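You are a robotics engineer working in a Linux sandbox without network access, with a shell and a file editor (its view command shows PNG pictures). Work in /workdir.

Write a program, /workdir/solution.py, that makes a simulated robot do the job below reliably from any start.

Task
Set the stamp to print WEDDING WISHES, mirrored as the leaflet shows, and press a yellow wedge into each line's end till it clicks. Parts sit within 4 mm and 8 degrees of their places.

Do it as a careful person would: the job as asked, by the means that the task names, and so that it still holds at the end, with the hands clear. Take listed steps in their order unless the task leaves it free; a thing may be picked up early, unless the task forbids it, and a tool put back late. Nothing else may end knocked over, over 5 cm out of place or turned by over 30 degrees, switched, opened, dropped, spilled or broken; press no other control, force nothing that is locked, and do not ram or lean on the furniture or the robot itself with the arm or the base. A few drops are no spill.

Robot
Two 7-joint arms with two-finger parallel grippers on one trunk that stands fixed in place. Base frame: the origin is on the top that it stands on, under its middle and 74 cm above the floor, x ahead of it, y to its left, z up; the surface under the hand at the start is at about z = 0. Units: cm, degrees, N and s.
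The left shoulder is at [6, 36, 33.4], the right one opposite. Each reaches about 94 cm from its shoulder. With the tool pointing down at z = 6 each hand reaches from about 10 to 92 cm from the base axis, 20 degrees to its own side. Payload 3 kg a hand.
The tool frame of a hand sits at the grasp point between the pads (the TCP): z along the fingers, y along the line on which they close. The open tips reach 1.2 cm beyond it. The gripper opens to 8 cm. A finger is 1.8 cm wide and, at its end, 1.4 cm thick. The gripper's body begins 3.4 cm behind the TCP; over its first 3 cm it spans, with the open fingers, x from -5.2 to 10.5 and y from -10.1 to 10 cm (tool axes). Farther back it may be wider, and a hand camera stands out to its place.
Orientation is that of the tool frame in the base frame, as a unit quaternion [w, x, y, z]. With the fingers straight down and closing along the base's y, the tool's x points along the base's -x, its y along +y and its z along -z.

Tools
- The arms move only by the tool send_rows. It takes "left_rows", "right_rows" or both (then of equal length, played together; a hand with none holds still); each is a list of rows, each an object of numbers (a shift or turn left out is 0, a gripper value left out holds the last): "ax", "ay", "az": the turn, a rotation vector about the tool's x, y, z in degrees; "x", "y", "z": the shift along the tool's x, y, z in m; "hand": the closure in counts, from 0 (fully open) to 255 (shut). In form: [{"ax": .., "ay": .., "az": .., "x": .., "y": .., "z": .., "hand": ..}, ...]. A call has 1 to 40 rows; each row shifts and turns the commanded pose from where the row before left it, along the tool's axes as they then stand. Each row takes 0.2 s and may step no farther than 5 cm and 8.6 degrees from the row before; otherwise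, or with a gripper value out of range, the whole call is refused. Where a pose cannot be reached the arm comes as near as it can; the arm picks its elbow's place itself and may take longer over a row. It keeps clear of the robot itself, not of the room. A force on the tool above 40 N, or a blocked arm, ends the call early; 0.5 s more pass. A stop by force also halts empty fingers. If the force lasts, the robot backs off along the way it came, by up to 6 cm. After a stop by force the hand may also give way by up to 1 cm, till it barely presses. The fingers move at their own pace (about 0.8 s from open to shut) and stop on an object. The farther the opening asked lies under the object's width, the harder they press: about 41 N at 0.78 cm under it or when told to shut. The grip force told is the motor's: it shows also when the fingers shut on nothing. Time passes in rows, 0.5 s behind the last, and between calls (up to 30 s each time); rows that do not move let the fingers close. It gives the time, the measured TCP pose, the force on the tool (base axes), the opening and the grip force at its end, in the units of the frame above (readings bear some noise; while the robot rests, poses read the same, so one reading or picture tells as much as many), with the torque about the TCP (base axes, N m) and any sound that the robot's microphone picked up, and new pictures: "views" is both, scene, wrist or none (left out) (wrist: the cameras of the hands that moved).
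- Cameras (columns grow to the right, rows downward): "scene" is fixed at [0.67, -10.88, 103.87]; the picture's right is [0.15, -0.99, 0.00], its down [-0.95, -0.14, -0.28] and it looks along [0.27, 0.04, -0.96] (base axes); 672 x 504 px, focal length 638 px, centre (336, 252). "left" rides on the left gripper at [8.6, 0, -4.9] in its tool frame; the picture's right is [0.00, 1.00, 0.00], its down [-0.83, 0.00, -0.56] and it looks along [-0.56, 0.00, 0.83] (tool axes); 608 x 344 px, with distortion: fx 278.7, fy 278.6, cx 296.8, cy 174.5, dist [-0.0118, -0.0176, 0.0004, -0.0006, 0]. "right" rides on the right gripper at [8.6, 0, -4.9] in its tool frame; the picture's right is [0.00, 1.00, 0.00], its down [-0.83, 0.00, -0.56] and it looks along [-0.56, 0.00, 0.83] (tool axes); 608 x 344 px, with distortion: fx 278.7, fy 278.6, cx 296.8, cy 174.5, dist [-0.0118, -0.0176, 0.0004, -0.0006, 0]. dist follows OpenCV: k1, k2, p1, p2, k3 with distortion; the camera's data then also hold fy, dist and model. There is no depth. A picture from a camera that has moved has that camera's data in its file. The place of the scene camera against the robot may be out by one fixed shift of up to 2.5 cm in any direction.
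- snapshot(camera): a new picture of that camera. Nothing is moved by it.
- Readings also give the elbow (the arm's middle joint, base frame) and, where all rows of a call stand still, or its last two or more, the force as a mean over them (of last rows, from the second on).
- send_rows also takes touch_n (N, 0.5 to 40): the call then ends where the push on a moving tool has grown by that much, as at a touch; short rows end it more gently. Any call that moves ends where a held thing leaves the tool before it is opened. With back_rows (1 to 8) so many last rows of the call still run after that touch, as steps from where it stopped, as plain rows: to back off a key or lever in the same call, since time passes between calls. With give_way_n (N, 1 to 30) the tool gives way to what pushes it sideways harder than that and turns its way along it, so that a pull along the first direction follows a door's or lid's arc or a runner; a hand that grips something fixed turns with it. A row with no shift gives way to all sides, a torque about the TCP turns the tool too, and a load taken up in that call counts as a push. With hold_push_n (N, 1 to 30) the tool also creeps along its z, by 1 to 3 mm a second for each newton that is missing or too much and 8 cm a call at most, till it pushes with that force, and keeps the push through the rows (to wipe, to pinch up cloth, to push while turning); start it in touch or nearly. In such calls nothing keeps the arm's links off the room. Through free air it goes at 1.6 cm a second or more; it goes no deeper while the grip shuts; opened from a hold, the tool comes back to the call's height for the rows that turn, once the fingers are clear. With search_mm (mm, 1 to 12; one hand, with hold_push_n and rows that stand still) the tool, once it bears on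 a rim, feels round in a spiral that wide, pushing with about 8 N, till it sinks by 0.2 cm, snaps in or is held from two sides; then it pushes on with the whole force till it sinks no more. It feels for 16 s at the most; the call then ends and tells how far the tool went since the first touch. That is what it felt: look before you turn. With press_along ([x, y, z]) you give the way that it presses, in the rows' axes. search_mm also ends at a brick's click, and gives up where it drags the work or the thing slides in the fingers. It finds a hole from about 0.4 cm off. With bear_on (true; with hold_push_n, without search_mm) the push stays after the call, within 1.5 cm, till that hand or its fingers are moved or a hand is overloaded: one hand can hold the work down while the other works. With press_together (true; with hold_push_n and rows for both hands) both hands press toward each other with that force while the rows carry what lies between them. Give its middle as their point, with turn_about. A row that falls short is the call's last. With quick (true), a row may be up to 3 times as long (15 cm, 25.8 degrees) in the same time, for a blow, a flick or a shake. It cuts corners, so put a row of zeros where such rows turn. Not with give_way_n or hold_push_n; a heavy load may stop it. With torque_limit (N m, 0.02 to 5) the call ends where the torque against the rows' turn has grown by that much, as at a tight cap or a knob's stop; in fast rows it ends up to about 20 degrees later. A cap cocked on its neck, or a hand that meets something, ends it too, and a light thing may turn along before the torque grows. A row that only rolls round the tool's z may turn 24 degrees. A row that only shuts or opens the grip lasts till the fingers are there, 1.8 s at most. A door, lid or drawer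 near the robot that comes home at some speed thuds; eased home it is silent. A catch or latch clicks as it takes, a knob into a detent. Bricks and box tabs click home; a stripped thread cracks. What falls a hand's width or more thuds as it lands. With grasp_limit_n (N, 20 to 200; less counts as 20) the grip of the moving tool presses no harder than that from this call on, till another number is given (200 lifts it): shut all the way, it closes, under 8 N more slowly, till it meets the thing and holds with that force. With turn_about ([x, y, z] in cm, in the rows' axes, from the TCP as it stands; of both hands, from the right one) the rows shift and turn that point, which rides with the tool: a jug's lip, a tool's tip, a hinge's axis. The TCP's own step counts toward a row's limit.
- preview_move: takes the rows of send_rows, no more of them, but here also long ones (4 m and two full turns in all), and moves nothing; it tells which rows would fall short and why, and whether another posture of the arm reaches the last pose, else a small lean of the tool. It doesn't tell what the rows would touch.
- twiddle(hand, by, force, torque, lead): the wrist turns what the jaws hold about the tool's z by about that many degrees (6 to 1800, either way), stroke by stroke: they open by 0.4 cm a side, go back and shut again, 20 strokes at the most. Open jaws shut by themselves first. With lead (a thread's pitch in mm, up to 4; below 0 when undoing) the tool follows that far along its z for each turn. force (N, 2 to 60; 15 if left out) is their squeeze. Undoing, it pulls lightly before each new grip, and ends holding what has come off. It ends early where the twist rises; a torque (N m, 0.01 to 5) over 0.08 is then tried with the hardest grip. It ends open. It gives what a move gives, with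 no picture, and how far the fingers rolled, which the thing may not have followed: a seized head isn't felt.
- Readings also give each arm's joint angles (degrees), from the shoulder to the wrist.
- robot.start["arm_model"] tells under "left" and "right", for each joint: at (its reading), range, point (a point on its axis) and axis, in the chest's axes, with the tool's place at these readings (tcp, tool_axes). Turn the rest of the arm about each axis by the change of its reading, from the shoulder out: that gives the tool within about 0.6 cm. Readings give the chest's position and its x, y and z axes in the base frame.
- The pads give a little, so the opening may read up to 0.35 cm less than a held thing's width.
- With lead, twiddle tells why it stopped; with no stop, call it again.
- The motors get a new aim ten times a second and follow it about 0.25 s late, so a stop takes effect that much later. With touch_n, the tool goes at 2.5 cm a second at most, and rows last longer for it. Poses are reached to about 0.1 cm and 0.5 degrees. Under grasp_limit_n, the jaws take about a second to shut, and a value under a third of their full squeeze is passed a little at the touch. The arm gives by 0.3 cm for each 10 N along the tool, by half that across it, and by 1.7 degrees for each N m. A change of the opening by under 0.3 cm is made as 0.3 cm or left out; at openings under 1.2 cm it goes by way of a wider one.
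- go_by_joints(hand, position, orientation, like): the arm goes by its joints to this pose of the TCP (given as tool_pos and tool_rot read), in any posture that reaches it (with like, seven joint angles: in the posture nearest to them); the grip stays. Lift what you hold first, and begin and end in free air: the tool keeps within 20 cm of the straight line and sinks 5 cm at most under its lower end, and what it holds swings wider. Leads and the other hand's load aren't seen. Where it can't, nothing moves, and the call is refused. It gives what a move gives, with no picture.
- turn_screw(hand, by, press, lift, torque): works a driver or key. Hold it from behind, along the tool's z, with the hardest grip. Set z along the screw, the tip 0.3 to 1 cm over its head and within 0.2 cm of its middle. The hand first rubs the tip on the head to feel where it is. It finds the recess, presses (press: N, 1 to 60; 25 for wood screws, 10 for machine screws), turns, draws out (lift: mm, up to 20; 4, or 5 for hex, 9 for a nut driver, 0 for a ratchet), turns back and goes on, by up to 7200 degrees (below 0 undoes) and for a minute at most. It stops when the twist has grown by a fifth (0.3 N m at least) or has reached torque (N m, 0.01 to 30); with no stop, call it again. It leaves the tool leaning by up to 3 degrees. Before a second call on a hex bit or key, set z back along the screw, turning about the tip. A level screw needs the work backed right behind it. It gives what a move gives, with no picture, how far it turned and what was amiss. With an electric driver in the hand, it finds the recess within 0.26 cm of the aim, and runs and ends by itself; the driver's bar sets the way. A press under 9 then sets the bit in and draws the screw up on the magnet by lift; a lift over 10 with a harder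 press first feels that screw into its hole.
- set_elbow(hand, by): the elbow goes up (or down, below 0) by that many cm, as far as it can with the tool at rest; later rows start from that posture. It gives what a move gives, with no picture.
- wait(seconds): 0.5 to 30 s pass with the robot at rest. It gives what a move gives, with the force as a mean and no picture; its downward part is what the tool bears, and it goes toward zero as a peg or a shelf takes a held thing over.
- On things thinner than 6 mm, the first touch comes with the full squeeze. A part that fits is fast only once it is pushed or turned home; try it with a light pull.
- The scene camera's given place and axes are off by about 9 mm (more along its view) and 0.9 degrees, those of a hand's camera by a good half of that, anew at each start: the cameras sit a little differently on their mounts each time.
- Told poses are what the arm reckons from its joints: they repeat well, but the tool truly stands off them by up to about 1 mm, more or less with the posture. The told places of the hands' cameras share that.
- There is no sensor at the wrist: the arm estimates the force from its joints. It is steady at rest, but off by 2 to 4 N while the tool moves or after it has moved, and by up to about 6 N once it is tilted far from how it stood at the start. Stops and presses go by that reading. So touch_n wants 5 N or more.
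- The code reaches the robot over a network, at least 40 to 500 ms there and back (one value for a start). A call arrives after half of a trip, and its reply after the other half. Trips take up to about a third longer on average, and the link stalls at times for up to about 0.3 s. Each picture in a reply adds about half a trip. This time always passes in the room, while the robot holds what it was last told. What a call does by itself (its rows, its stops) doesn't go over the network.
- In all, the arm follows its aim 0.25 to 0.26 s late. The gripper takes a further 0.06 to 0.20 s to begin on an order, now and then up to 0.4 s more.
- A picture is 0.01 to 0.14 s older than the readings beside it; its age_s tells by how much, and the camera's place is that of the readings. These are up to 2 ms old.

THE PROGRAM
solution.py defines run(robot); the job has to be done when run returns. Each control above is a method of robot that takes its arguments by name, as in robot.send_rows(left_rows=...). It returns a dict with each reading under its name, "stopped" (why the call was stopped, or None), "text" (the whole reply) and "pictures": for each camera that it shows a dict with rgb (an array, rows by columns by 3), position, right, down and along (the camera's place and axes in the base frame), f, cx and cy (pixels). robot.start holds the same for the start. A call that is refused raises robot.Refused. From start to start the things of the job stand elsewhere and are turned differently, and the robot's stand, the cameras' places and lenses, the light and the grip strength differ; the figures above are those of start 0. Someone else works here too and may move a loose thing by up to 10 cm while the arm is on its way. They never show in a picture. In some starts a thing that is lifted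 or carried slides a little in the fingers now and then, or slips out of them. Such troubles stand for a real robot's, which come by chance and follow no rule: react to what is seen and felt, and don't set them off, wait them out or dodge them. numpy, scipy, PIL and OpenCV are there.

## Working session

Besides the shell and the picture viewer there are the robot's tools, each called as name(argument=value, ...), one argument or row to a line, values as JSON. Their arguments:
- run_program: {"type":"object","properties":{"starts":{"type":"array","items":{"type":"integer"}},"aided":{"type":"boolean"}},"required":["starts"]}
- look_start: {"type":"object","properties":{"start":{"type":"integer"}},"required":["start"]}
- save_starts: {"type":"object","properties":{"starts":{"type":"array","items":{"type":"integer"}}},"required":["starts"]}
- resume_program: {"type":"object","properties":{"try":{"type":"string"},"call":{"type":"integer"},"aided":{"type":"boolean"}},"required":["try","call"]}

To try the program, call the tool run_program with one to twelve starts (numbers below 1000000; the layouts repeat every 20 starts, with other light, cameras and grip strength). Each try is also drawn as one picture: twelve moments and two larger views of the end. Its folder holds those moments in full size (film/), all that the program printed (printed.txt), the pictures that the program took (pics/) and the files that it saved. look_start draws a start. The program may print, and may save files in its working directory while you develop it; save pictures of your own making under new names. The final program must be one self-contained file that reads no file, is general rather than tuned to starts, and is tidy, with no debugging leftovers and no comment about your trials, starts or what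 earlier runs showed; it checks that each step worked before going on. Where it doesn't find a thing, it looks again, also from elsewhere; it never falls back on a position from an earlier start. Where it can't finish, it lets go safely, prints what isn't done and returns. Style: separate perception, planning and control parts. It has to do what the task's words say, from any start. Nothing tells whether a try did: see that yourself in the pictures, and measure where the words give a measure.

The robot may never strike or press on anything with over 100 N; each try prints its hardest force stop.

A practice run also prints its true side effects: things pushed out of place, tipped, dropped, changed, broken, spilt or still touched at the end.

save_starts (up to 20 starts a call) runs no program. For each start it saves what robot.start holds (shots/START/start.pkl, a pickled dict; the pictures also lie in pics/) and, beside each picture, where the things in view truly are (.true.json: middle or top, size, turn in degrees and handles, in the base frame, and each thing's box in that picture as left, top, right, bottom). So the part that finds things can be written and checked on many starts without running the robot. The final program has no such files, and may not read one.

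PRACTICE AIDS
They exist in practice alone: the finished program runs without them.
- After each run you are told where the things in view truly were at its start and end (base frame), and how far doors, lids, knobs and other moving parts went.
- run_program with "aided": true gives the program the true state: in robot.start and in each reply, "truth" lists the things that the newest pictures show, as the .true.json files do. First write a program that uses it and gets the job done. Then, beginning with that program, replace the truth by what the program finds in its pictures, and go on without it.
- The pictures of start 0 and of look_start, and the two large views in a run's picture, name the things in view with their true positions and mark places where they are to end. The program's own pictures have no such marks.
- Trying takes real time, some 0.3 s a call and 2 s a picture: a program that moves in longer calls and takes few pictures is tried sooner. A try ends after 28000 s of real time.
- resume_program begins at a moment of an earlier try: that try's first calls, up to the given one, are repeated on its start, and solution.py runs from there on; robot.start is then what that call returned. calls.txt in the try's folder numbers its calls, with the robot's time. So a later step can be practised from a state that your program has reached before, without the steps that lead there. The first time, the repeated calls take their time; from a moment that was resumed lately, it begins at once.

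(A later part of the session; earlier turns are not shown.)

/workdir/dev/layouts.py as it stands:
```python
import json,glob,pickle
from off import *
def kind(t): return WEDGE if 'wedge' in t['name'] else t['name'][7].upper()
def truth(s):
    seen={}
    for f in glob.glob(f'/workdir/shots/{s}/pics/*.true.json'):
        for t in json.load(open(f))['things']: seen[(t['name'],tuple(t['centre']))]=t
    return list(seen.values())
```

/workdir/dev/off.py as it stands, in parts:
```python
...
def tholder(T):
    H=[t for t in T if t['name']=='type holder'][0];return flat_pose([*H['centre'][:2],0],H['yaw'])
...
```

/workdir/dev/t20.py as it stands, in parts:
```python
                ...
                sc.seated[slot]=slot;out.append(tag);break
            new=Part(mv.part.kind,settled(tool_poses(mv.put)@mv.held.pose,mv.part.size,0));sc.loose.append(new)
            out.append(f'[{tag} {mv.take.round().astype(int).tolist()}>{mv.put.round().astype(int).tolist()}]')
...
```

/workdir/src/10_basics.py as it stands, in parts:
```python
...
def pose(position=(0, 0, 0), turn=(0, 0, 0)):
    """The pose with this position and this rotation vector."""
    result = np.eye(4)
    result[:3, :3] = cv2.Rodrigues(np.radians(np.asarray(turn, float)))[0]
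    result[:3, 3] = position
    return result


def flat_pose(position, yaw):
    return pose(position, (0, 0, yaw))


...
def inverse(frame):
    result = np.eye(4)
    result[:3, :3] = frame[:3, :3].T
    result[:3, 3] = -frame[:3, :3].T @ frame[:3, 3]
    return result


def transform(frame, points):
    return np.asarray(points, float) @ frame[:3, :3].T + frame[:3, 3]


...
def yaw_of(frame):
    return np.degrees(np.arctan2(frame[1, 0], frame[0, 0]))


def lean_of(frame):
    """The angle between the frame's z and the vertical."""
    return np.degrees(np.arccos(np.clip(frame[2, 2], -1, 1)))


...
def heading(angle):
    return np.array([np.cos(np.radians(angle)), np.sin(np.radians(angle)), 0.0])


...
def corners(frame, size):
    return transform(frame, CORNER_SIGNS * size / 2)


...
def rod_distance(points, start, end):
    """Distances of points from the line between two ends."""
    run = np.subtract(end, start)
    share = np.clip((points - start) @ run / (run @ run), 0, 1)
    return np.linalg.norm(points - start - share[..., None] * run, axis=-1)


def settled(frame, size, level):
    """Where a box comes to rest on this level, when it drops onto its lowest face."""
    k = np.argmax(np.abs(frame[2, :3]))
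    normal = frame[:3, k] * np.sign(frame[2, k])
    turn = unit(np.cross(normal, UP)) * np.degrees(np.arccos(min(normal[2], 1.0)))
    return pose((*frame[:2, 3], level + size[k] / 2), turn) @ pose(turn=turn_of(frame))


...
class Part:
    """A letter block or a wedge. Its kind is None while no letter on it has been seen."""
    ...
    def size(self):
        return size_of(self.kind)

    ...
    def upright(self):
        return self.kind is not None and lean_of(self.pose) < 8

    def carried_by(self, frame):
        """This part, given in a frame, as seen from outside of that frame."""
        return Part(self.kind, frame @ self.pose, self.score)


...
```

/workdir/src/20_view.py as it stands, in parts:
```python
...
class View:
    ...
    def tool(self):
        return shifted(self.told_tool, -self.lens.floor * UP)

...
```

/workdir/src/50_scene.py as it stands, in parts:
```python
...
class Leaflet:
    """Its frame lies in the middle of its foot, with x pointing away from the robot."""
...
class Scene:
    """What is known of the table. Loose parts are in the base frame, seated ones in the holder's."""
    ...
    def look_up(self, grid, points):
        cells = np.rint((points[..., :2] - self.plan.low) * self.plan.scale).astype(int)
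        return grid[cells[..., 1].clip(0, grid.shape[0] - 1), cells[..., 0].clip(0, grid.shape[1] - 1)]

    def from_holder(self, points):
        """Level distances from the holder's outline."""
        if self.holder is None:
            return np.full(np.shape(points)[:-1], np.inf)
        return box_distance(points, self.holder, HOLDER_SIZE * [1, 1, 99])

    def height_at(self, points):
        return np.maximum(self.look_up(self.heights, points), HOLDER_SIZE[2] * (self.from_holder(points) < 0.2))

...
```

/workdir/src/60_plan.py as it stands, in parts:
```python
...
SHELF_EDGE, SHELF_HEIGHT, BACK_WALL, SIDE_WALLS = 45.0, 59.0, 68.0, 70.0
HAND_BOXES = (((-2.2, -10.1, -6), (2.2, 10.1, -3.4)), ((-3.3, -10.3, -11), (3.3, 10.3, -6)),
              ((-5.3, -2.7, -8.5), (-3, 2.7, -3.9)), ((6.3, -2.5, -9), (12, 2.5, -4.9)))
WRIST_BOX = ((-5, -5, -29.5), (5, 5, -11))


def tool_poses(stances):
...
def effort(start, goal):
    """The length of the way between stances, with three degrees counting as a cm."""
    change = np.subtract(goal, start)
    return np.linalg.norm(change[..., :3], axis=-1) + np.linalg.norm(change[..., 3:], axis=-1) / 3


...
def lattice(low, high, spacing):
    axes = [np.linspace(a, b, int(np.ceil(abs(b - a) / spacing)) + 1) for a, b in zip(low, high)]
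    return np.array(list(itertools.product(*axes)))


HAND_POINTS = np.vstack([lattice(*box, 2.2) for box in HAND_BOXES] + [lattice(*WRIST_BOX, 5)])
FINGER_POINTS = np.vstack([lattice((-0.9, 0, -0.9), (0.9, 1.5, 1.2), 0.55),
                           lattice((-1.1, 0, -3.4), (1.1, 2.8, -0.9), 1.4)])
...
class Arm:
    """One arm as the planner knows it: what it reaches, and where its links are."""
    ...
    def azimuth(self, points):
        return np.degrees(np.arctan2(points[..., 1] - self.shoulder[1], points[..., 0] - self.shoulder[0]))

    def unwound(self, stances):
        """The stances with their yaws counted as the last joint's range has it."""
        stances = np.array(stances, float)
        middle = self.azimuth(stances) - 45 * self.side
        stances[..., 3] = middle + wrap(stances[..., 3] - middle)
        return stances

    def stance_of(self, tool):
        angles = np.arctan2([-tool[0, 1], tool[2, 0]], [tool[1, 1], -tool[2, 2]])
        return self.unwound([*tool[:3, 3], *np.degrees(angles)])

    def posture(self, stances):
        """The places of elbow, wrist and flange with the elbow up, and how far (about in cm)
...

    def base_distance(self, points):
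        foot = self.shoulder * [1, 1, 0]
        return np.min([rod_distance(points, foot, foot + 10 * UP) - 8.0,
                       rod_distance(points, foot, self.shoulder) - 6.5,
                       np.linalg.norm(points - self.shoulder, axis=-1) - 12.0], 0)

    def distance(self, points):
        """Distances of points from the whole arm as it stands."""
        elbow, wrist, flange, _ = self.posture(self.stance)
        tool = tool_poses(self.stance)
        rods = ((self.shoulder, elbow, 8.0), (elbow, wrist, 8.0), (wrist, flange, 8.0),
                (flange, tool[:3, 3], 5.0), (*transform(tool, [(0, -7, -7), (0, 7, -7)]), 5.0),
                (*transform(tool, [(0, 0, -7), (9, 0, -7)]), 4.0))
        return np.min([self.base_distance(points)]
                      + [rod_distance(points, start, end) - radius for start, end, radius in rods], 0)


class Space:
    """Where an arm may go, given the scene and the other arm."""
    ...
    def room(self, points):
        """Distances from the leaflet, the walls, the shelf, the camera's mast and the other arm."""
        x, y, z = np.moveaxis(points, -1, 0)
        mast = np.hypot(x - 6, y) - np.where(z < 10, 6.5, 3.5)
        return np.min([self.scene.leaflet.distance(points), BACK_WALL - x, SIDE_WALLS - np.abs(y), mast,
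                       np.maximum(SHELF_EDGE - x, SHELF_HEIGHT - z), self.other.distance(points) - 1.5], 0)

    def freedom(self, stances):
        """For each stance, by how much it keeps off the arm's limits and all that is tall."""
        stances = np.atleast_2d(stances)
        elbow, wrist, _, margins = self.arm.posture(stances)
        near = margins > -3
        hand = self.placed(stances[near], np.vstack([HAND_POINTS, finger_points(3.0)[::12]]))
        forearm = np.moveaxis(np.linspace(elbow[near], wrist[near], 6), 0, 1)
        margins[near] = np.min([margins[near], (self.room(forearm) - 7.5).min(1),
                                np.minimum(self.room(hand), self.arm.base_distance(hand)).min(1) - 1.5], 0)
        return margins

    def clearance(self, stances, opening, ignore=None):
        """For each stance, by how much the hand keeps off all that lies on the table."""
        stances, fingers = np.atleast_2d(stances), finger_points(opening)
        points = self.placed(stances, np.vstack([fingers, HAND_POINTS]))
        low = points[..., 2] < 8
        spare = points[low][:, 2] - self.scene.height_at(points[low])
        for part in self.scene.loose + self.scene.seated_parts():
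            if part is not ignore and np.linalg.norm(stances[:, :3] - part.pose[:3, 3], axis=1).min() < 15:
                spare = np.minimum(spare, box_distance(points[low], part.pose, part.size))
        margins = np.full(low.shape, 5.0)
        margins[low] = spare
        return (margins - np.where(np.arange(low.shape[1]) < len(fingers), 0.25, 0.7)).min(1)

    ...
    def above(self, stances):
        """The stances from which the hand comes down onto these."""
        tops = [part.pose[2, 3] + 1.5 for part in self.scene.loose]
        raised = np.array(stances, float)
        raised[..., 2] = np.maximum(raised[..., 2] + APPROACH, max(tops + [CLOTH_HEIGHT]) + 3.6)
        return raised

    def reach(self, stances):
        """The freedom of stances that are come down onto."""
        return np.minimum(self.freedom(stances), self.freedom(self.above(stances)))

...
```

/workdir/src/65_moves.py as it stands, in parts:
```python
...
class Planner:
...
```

```bash
cd /workdir && python3 - <<'E'
p='src/60_plan.py';s=open(p).read()
s=s.replace('''WRIST_BOX = ((-5, -5, -29.5), (5, 5, -11))
''','')
s=s.replace('''HAND_POINTS = np.vstack([lattice(*box, 2.2) for box in HAND_BOXES] + [lattice(*WRIST_BOX, 5)])
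''','''WRIST_POINTS = [5 * heading(angle) - z * UP for angle in range(0, 360, 45) for z in np.linspace(13, 29.5, 5)]
HAND_POINTS = np.vstack([lattice(*box, 2.2) for box in HAND_BOXES] + WRIST_POINTS)
''')
s=s.replace('''    def base_distance(self, points):
        foot = self.shoulder * [1, 1, 0]
        return np.min([rod_distance(points, foot, foot + 10 * UP) - 8.0,
                       rod_distance(points, foot, self.shoulder) - 6.5,
                       np.linalg.norm(points - self.shoulder, axis=-1) - 12.0], 0)
''','''    def column_distance(self, points):
        radius = np.interp(points[..., 2], (5, 14), (8.0, 6.3))
        return rod_distance(points, self.shoulder * [1, 1, 0], self.shoulder) - radius
''')
s=s.replace('''        rods = ((self.shoulder, elbow, 8.0), (elbow, wrist, 8.0), (wrist, flange, 8.0),
                (flange, tool[:3, 3], 5.0), (*transform(tool, [(0, -7, -7), (0, 7, -7)]), 5.0),
                (*transform(tool, [(0, 0, -7), (9, 0, -7)]), 4.0))
        return np.min([self.base_distance(points)]
''','''        across = 7 * heading(self.azimuth(flange) + 90)
        rods = ((self.shoulder - across, self.shoulder + across, 7.5), (self.shoulder, elbow, 8.0),
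                (elbow, wrist, 9.5), (wrist, flange, 9.5), (flange, tool[:3, 3], 6.5),
                (*transform(tool, [(0, -7, -7), (0, 7, -7)]), 6.5), (*transform(tool, [(0, 0, -7), (9, 0, -7)]), 5.5))
        return np.min([self.column_distance(points)]
''')
s=s.replace("self.other.distance(points) - 1.5], 0)","self.other.distance(points)], 0)")
s=s.replace("np.minimum(self.room(hand), self.arm.base_distance(hand)).min(1) - 1.5], 0)","np.minimum(self.room(hand), self.arm.column_distance(hand)).min(1) - 1.0], 0)")
s=s.replace("return np.min([self.scene.leaflet.distance(points), BACK_WALL","return np.min([self.scene.leaflet.distance(points) - 0.5, BACK_WALL")
s=s.replace('''    def clearance(self, stances, opening, ignore=None):''','''    def clearance(self, stances, opening, ignore=()):''').replace("if part is not ignore and np.linalg","if part not in ignore and np.linalg")
open(p,'w').write(s)
E
cat > dev/t21.py <<'E'
from layouts import *
for s,xy in((7,(19.6,38.8)),(13,(19,31.7)),(13,(23.1,-38.4)),(13,(22.7,-45.4)),(13,(20,27.2))):
    T=truth(s);sc=Scene();sc.holder=tholder(T)
    for t in T:
        if t['name'].startswith('letter') or 'wedge' in t['name']:
            P=flat_pose(t['centre'],t['yaw'])
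            if t['tilt']: P=P@pose(turn=(0,90,0))
            sc.loose.append(Part(kind(t),P))
    sc.leaflet=Leaflet(flat_pose((46 if s==13 else 51.5,-8,0),0))
    L,R=Arm('left'),Arm('right');sp=[Space(sc,L,R),Space(sc,R,L)];pl=Planner(sc,sp)
    p=min(sc.loose,key=lambda p:np.linalg.norm(p.pose[:2,3]-xy));print(s,p.kind,xy)
    axis=p.pose[:3,np.argmin(np.abs(p.pose[2,:3]))];yaw=np.degrees(np.arctan2(axis[1],axis[0]))
    lv=corners(p.pose,p.size)[:,2].min()
    for S_ in sp:
        st=S_.arm.unwound([(*p.pose[:2,3],lv+h,yaw+q,pi) for h in(1.95,2.6) for pi in (0,15,-15,-25,-30,30,37,45,50) for q in(0,90,180,270)])
        r=S_.reach(st);e=S_.arm.posture(st)[3];ea=S_.arm.posture(S_.above(st))[3];c=S_.clearance(st,3,[p]);c2=S_.clearance(st,3,sc.loose)
        for k in np.argsort(-r)[:7]:
            if r[k]>-2.5: print('  ',S_.arm.name,st[k,2:].round(1),'reach %.1f ease %.1f %.1f clear %.2f %.2f'%(r[k],e[k],ea[k],c[k],c2[k]))
E
cd dev; python3 t21.py
```

```text
7 I (19.6, 38.8)
   left [ 1.9  7.  50. ] reach 2.2 ease 3.4 2.2 clear -1.04 -0.30
   left [ 2.6  7.  50. ] reach 2.2 ease 3.4 2.2 clear -1.15 0.35
   left [ 2.6  7.  45. ] reach 0.3 ease 1.9 0.3 clear -1.12 0.87
   left [ 1.9  7.  45. ] reach 0.3 ease 2.2 0.3 clear -1.12 0.22
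   right [  2.6 187.  -25. ] reach -2.3 ease -2.3 -1.7 clear 0.88 0.88
   right [  1.9 187.  -25. ] reach -2.4 ease -2.4 -1.7 clear 0.23 0.23
13 E (19, 31.7)
   left [  2.3 -51.   50. ] reach 1.0 ease 3.0 1.0 clear -1.56 0.10
   left [  3. -51.  50.] reach 1.0 ease 2.7 1.0 clear -1.23 0.75
   left [  3. -51.  45.] reach -0.8 ease 0.9 -0.8 clear -1.12 1.27
   left [  2.3 -51.   45. ] reach -0.8 ease 1.2 -0.8 clear -1.13 0.62
   left [ 2.3 39.  50. ] reach -1.0 ease 1.6 -1.0 clear -0.26 0.10
   left [ 3. 39. 50.] reach -1.0 ease 1.2 -1.0 clear 0.20 0.75
   right [  2.3 -51.   50. ] reach -1.1 ease 0.7 1.4 clear -1.56 0.10
   right [  3. -51.  50.] reach -1.1 ease 0.8 1.4 clear -1.23 0.75
   right [ 3. 39. 30.] reach -1.3 ease -0.8 -0.3 clear 0.14 1.26
   right [  3. 219. -30.] reach -1.3 ease -0.8 -0.3 clear 0.14 0.54
   right [ 2.3 39.  30. ] reach -1.4 ease -0.8 -0.3 clear 0.14 0.61
   right [  2.3 219.  -30. ] reach -1.4 ease -0.8 -0.3 clear -0.11 -0.11
   right [  3. 219. -25.] reach -1.6 ease 0.8 1.2 clear 0.16 1.28
13 W (23.1, -38.4)
   left [   3. -179.  -15.] reach -0.9 ease -0.6 -0.1 clear 1.36 1.36
   left [   2.4 -179.   -15. ] reach -0.9 ease -0.7 -0.1 clear 0.71 0.71
   left [ 3.  1. 15.] reach -1.2 ease -0.6 -0.1 clear 1.36 1.36
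   left [ 2.4  1.  15. ] reach -1.3 ease -0.7 -0.1 clear 0.71 0.71
   left [   3. -179.  -25.] reach -1.8 ease -1.8 -1.3 clear 1.28 1.28
   left [   2.4 -179.   -25. ] reach -1.9 ease -1.9 -1.3 clear 0.63 0.63
   left [   3. -179.  -30.] reach -2.4 ease -2.4 -1.9 clear 0.54 0.54
   right [ 2.4  1.  45. ] reach 3.6 ease 4.0 3.6 clear -1.17 0.62
   right [ 3.  1. 45.] reach 3.6 ease 4.1 3.6 clear -1.17 1.27
   right [ 3.  1. 50.] reach 3.4 ease 3.4 3.4 clear -1.15 0.75
   right [ 2.4  1.  50. ] reach 3.4 ease 3.4 3.4 clear -1.18 0.10
   right [ 3.  1. 37.] reach 0.5 ease 1.7 0.5 clear -0.37 1.25
   right [ 2.4  1.  37. ] reach 0.5 ease 2.0 0.5 clear -1.02 0.60
   right [  2.4 -89.   50. ] reach -1.0 ease 1.1 -1.0 clear -1.06 0.10
13 S (22.7, -45.4)
   right [ 3.  6. 45.] reach 3.7 ease 3.7 3.9 clear -1.29 1.27
   right [ 2.3  6.  45. ] reach 3.7 ease 3.7 3.9 clear -1.35 0.62
   right [ 3.  6. 50.] reach 3.2 ease 3.2 3.3 clear -1.25 0.75
   right [ 2.3  6.  50. ] reach 3.1 ease 3.1 3.3 clear -1.19 0.10
   right [ 3.  6. 37.] reach 1.2 ease 2.7 1.2 clear -0.37 1.25
   right [ 2.3  6.  37. ] reach 1.2 ease 3.0 1.2 clear -1.02 0.60
   right [  2.3 -84.   37. ] reach -0.3 ease 2.1 -0.3 clear 0.60 0.60
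13 I (20, 27.2)
   left [  3. -71.  50.] reach 3.1 ease 3.1 3.2 clear 0.15 0.75
   left [  2.3 -71.   50. ] reach 3.0 ease 3.0 3.2 clear 0.10 0.10
   left [ 3. 19. 50.] reach 2.1 ease 2.7 2.1 clear -0.76 0.75
   left [ 2.3 19.  50. ] reach 2.1 ease 2.7 2.1 clear -0.76 0.10
   left [  2.3 -71.   45. ] reach 1.4 ease 3.3 1.4 clear 0.13 0.62
   left [  3. -71.  45.] reach 1.4 ease 3.0 1.4 clear 0.21 1.27
   left [ 3. 19. 45.] reach 0.3 ease 2.2 0.3 clear -0.48 1.27
   right [ 3. 19. 45.] reach 1.9 ease 1.9 2.5 clear -0.48 1.27
   right [ 2.3 19.  45. ] reach 1.8 ease 1.8 2.5 clear -0.72 0.62
   right [ 3. 19. 37.] reach 1.7 ease 3.9 4.4 clear -0.22 1.25
   right [ 2.3 19.  37. ] reach 1.6 ease 3.8 4.4 clear -0.44 0.60
   right [ 3. 19. 50.] reach 0.6 ease 0.6 1.3 clear -0.76 0.75
   right [ 3. 19. 30.] reach 0.6 ease 5.6 6.1 clear 0.11 1.26
   right [  3. 199. -30.] reach 0.6 ease 5.6 6.1 clear 0.11 0.54
```

```bash
cd /workdir && cat > src/65_moves.py <<'E'
# ---- Which part to take next, how, and where to put it ----

PITCHES = (0, 15, -15, 30, -25, 38, 45, 50)
TIPPING = {45: -25, -25: 45}  # a part that is taken and let go at these pitches drops onto its next face
BLOCK_GRIP, WEDGE_GRIP = (-0.25, 0, 1.37), (-0.4, 0, 1.45)  # the TCP in the frame of a part to be seated


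@dataclass
class Move:
    """Taking a part at one stance, and letting it go at another: in its slot, or on the table."""
    space: Space
    part: Part
    take: np.ndarray
    put: np.ndarray
    seats: bool = False


def held_at(stance, part):
    """The part in the tool frame, were it taken at this stance."""
    return part.carried_by(inverse(tool_poses(stance)))


def width_of(held):
    """The width between the fingers of a part that is given in the tool frame."""
    return float(held.size[np.argmax(np.abs(held.pose[1, :3]))])


def rights(before, after):
    """Whether a part has come a quarter turn nearer to standing upright."""
    return lean_of(after) < lean_of(before) - 45


class Planner:
    def __init__(self, scene, spaces):
        self.scene, self.spaces = scene, spaces

    def moves(self, slot):
        """The moves that bring a part to this slot or nearer to it, the best first."""
        parts = sorted((part for part in self.scene.loose if part.kind == slot.kind),
                       key=lambda part: round(lean_of(part.pose) / 90))
        rated = [option for part in parts if part.upright for option in self.seatings(part, slot, [part])]
        yield from (move for _, move in sorted(rated, key=lambda option: -option[0]))
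        for part in parts:
            if not part.upright:
                yield from self.shifts(part, lambda then: rights(part.pose, then.pose), tip=True)
            yield from self.shifts(part, lambda then: self.leads_on(then, slot, [part]))
        for part in parts:
            yield from self.shifts(part, lambda then: gap(then.pose, self.scene.holder)
                                   < gap(part.pose, self.scene.holder) - 5)
        for part in parts:
            yield from self.clearings(part, [part])

    def seatings(self, part, slot, ignore):
        """The moves that take an upright part straight to its slot, as (rating, move)."""
        options = []
        turns = (0, 180) if part.kind in REVERSIBLE else (0,)
        for space, flip in itertools.product(self.spaces, (0, 180)):
            grip = tool_poses([*(WEDGE_GRIP if part.kind == WEDGE else BLOCK_GRIP), flip, 0])
            put = space.arm.stance_of(self.scene.holder @ slot.pose @ grip)
            takes = [space.arm.stance_of(flat_pose(part.pose[:3, 3], yaw_of(part.pose) + turn) @ grip)
                     for turn in turns]
            reach = space.reach([put] + takes)
            for take, ease in zip(takes, np.minimum(reach[1:], reach[0])):
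                if ease > 0 and space.clearance(take, part.size[1] + FINGER_PLAY, ignore)[0] > 0:
                    options.append((min(ease, 3) - effort(take, put) / 100, Move(space, part, take, put, True)))
        return options

    def leads_on(self, part, slot, ignore):
        """Whether a part that lay at this pose could be seated or tipped from there."""
        if part.upright:
            return any(space.reach(move.take)[0] > 0.7
                       for _, move in self.seatings(part, slot, ignore) for space in [move.space])
        return any(rights(part.pose, tool_poses([*take[:4], TIPPING[take[4]]]) @ held_at(take, part).pose)
                   for _, take in self.takes(part, TIPPING, ignore))

    def takes(self, part, pitches, ignore):
        """The ways to take the part across either of its level axes, as (space, stance), the best first."""
        level = corners(part.pose, part.size)[:, 2].min()
        axis = part.pose[:3, np.argmin(np.abs(part.pose[2, :3]))]
        yaw, options = np.degrees(np.arctan2(axis[1], axis[0])), []
        for space in self.spaces:
            stances = space.arm.unwound([(*part.pose[:2, 3], level + height, yaw + quarter, pitch)
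                                         for height in (1.95, 2.5) for pitch in pitches
                                         for quarter in (0, 90, 180, 270)])
            for take, ease in zip(stances, space.reach(stances)):
                if ease > 0 and space.clearance(take, width_of(held_at(take, part)) + FINGER_PLAY, ignore)[0] > 0:
                    options.append((abs(take[4]) / 10 + 3 * take[2] - min(ease, 3), space, take))
        return [option[1:] for option in sorted(options, key=lambda option: option[0])]

    def shifts(self, part, wanted=lambda then: True, tip=False):
        """The moves that set a part down on a plain spot, so that it then lies as wanted."""
        for space, take in self.takes(part, TIPPING if tip else PITCHES, [part])[:8]:
            pitch = TIPPING[take[4]] if tip else take[4]
            put = self.resting_stance(space, held_at(take, part), pitch, take, wanted, [part])
            if put is not None:
                yield Move(space, part, take, put)

    def clearings(self, part, waiting):
        """The moves that take other parts out of the way of the hand that is to take this one."""
        loose, options = self.scene.loose, []
        for space, take in self.takes(part, PITCHES, loose):
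            opening = width_of(held_at(take, part)) + FINGER_PLAY
            options.append([other for other in loose if other is not part and
                            space.clearance(take, opening, [p for p in loose if p is not other])[0] <= 0])
        for other in dict.fromkeys(itertools.chain(*sorted(options, key=len))):
            if other not in waiting:
                yield from self.shifts(other, lambda then: gap(then.pose, part.pose) > 13)
                yield from self.clearings(other, waiting + [other]) if len(waiting) < 3 else ()

    def resting_stance(self, space, held, pitch, near, wanted=lambda then: True, ignore=()):
        """A stance at this pitch that sets the held part on a plain spot, as wanted. Or None."""
        drop = corners(tool_poses([0, 0, 0, 0, pitch]) @ held.pose, held.size)[:, 2].min()
        stances = space.arm.unwound([(*spot[:2], spot[2] - drop, yaw, pitch)
                                     for spot in self.plain_spots(ignore) for yaw in range(0, 360, 30)])
        stances = stances[space.arm.posture(stances)[3] > 1.0]
        costs = effort(near, stances) / 3 + np.linalg.norm(stances[:, :2] - (33, 0), axis=1)
        stances = stances[np.argsort(costs)]
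        for first in range(0, min(len(stances), 300), 30):
            batch = stances[first:first + 30]
            for put in batch[space.reach(batch) > 0.5]:
                then = Part(held.kind, settled(tool_poses(put) @ held.pose, held.size, put[2] + drop))
                if space.clearance(put, width_of(held) + FINGER_PLAY, ignore)[0] > 0 and wanted(then):
                    return put
        return None

    def plain_spots(self, ignore):
        """Level places with no rim, cloth, holder or part near them."""
        spots = lattice((16, -48, 0), (46, 48, 0), 3)
        spots[:, 2] = self.scene.look_up(self.scene.levels, spots)
        around = spots[:, None] + lattice((-3, -3, 0), (3, 3, 0), 1)
        plain = np.abs(self.scene.height_at(around) - spots[:, 2:]).max(1) < 0.1
        plain &= self.scene.from_holder(spots) > 4
        for part in self.scene.loose:
            plain &= (np.linalg.norm(spots[:, :2] - part.pose[:2, 3], axis=1) > 6) | (part in ignore)
        return spots[plain]


E
sed -i 's/mv.held.pose/held_at(mv.take,mv.part).pose/' dev/t20.py; cd dev && python3 t20.py 7 13 | cut -c1-1500; python3 t20.py | awk '{n=gsub(/\]>\[/,"");print $1,$2,n,/NONE|noroute/?"NONE":""}' | tr '\n' ';'
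```

```text
7 2.7 Wlv21 [Er [38, 24, 2, 155, 0]>[31, 6, 2, 150, 0]] Erv21 [Dr [35, -38, 2, -2, 15]>[31, 6, 2, 0, 15]] Drv21 [Dl [38, 46, 2, -11, 15]>[31, 6, 2, 0, 15]] Drv21 Ir Nl Gr [Wr [51, -32, 2, 52, 0]>[31, 6, 2, 60, 0]] Wrv21 [El [26, 39, 2, 21, 38]>[28, 12, 2, 30, 38]] [Ilv22 [20, 39, 2, 7, 45]>[34, 15, 2, -120, -25]] Irv21 Sr Hl Erv21 [Sr [28, -38, 2, 7, 30]>[31, -15, 2, 0, 30]] Slv21 elv21 [er [43, 22, 2, 0, 0]>[31, 6, 2, 0, 0]] erv21
13 42.6 [Wr [39, -42, 2, -64, 15]>[34, 0, 2, -60, 15]] Wlv21 [El [34, 43, 2, 22, 15]>[34, 0, 2, 30, 15]] Elv21 [Dr [30, -46, 2, -3, 30]>[34, 0, 2, 0, 30]] Dlv21 [Drv21 [27, 23, 2, 197, 0]>[37, 0, 2, 30, 0]] Dlv21 [Il [25, 43, 2, 14, 38]>[34, 0, 2, 30, 38]] Ilv21 Nl [Gr [37, 22, 2, 83, 0]>[37, 0, 2, 30, 0]] Glv21 [Hr [30, -39, 2, -6, 30]>[34, 0, 2, 0, 30]] [Wrv21 [23, -38, 3, 1, 38]>[28, -27, 2, 0, 38]] Wlv21 [Ilv21 [20, 27, 2, -71, 45]>[28, 6, 2, -90, 45]] [Irv21 [28, 6, 2, 90, 0]>[40, 3, 2, 0, 0]] Il [Srv22 [23, -45, 2, -84, 38]>[31, -27, 2, -60, 38]] Sl Hlv21 [Slv21 [25, 29, 2, -49, 38]>[34, 3, 2, -60, 38]] [Elv21 [19, 32, 3, -51, 50]>[25, 3, 2, -60, 50]] [Elv21 [25, 3, 2, -60, 15]>[37, -3, 2, 0, 15]] Elv21 Slv21 [el [37, 15, 2, 0, 15]>[34, 0, 2, 0, 15]] elv21 [el [24, -31, 2, -3, 30]>[34, 0, 2, 0, 30]] elv21
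0 3.4 12 ;1 5.8 6 ;2 1.7 8 ;3 4.5 10 ;4 3.3 9 ;5 2.5 7 ;6 3.2 8 ;7 2.6 8 ;8 3.1 10 ;9 4.9 14 ;10 10.5 7 ;11 3.5 11 ;12 5.2 13 ;13 43.2 16 ;14 2.2 8 ;15 4.3 12 ;16 3.6 10 NONE;17 3.3 13 ;18 3.2 7 NONE;19 2.7 10 ;
```

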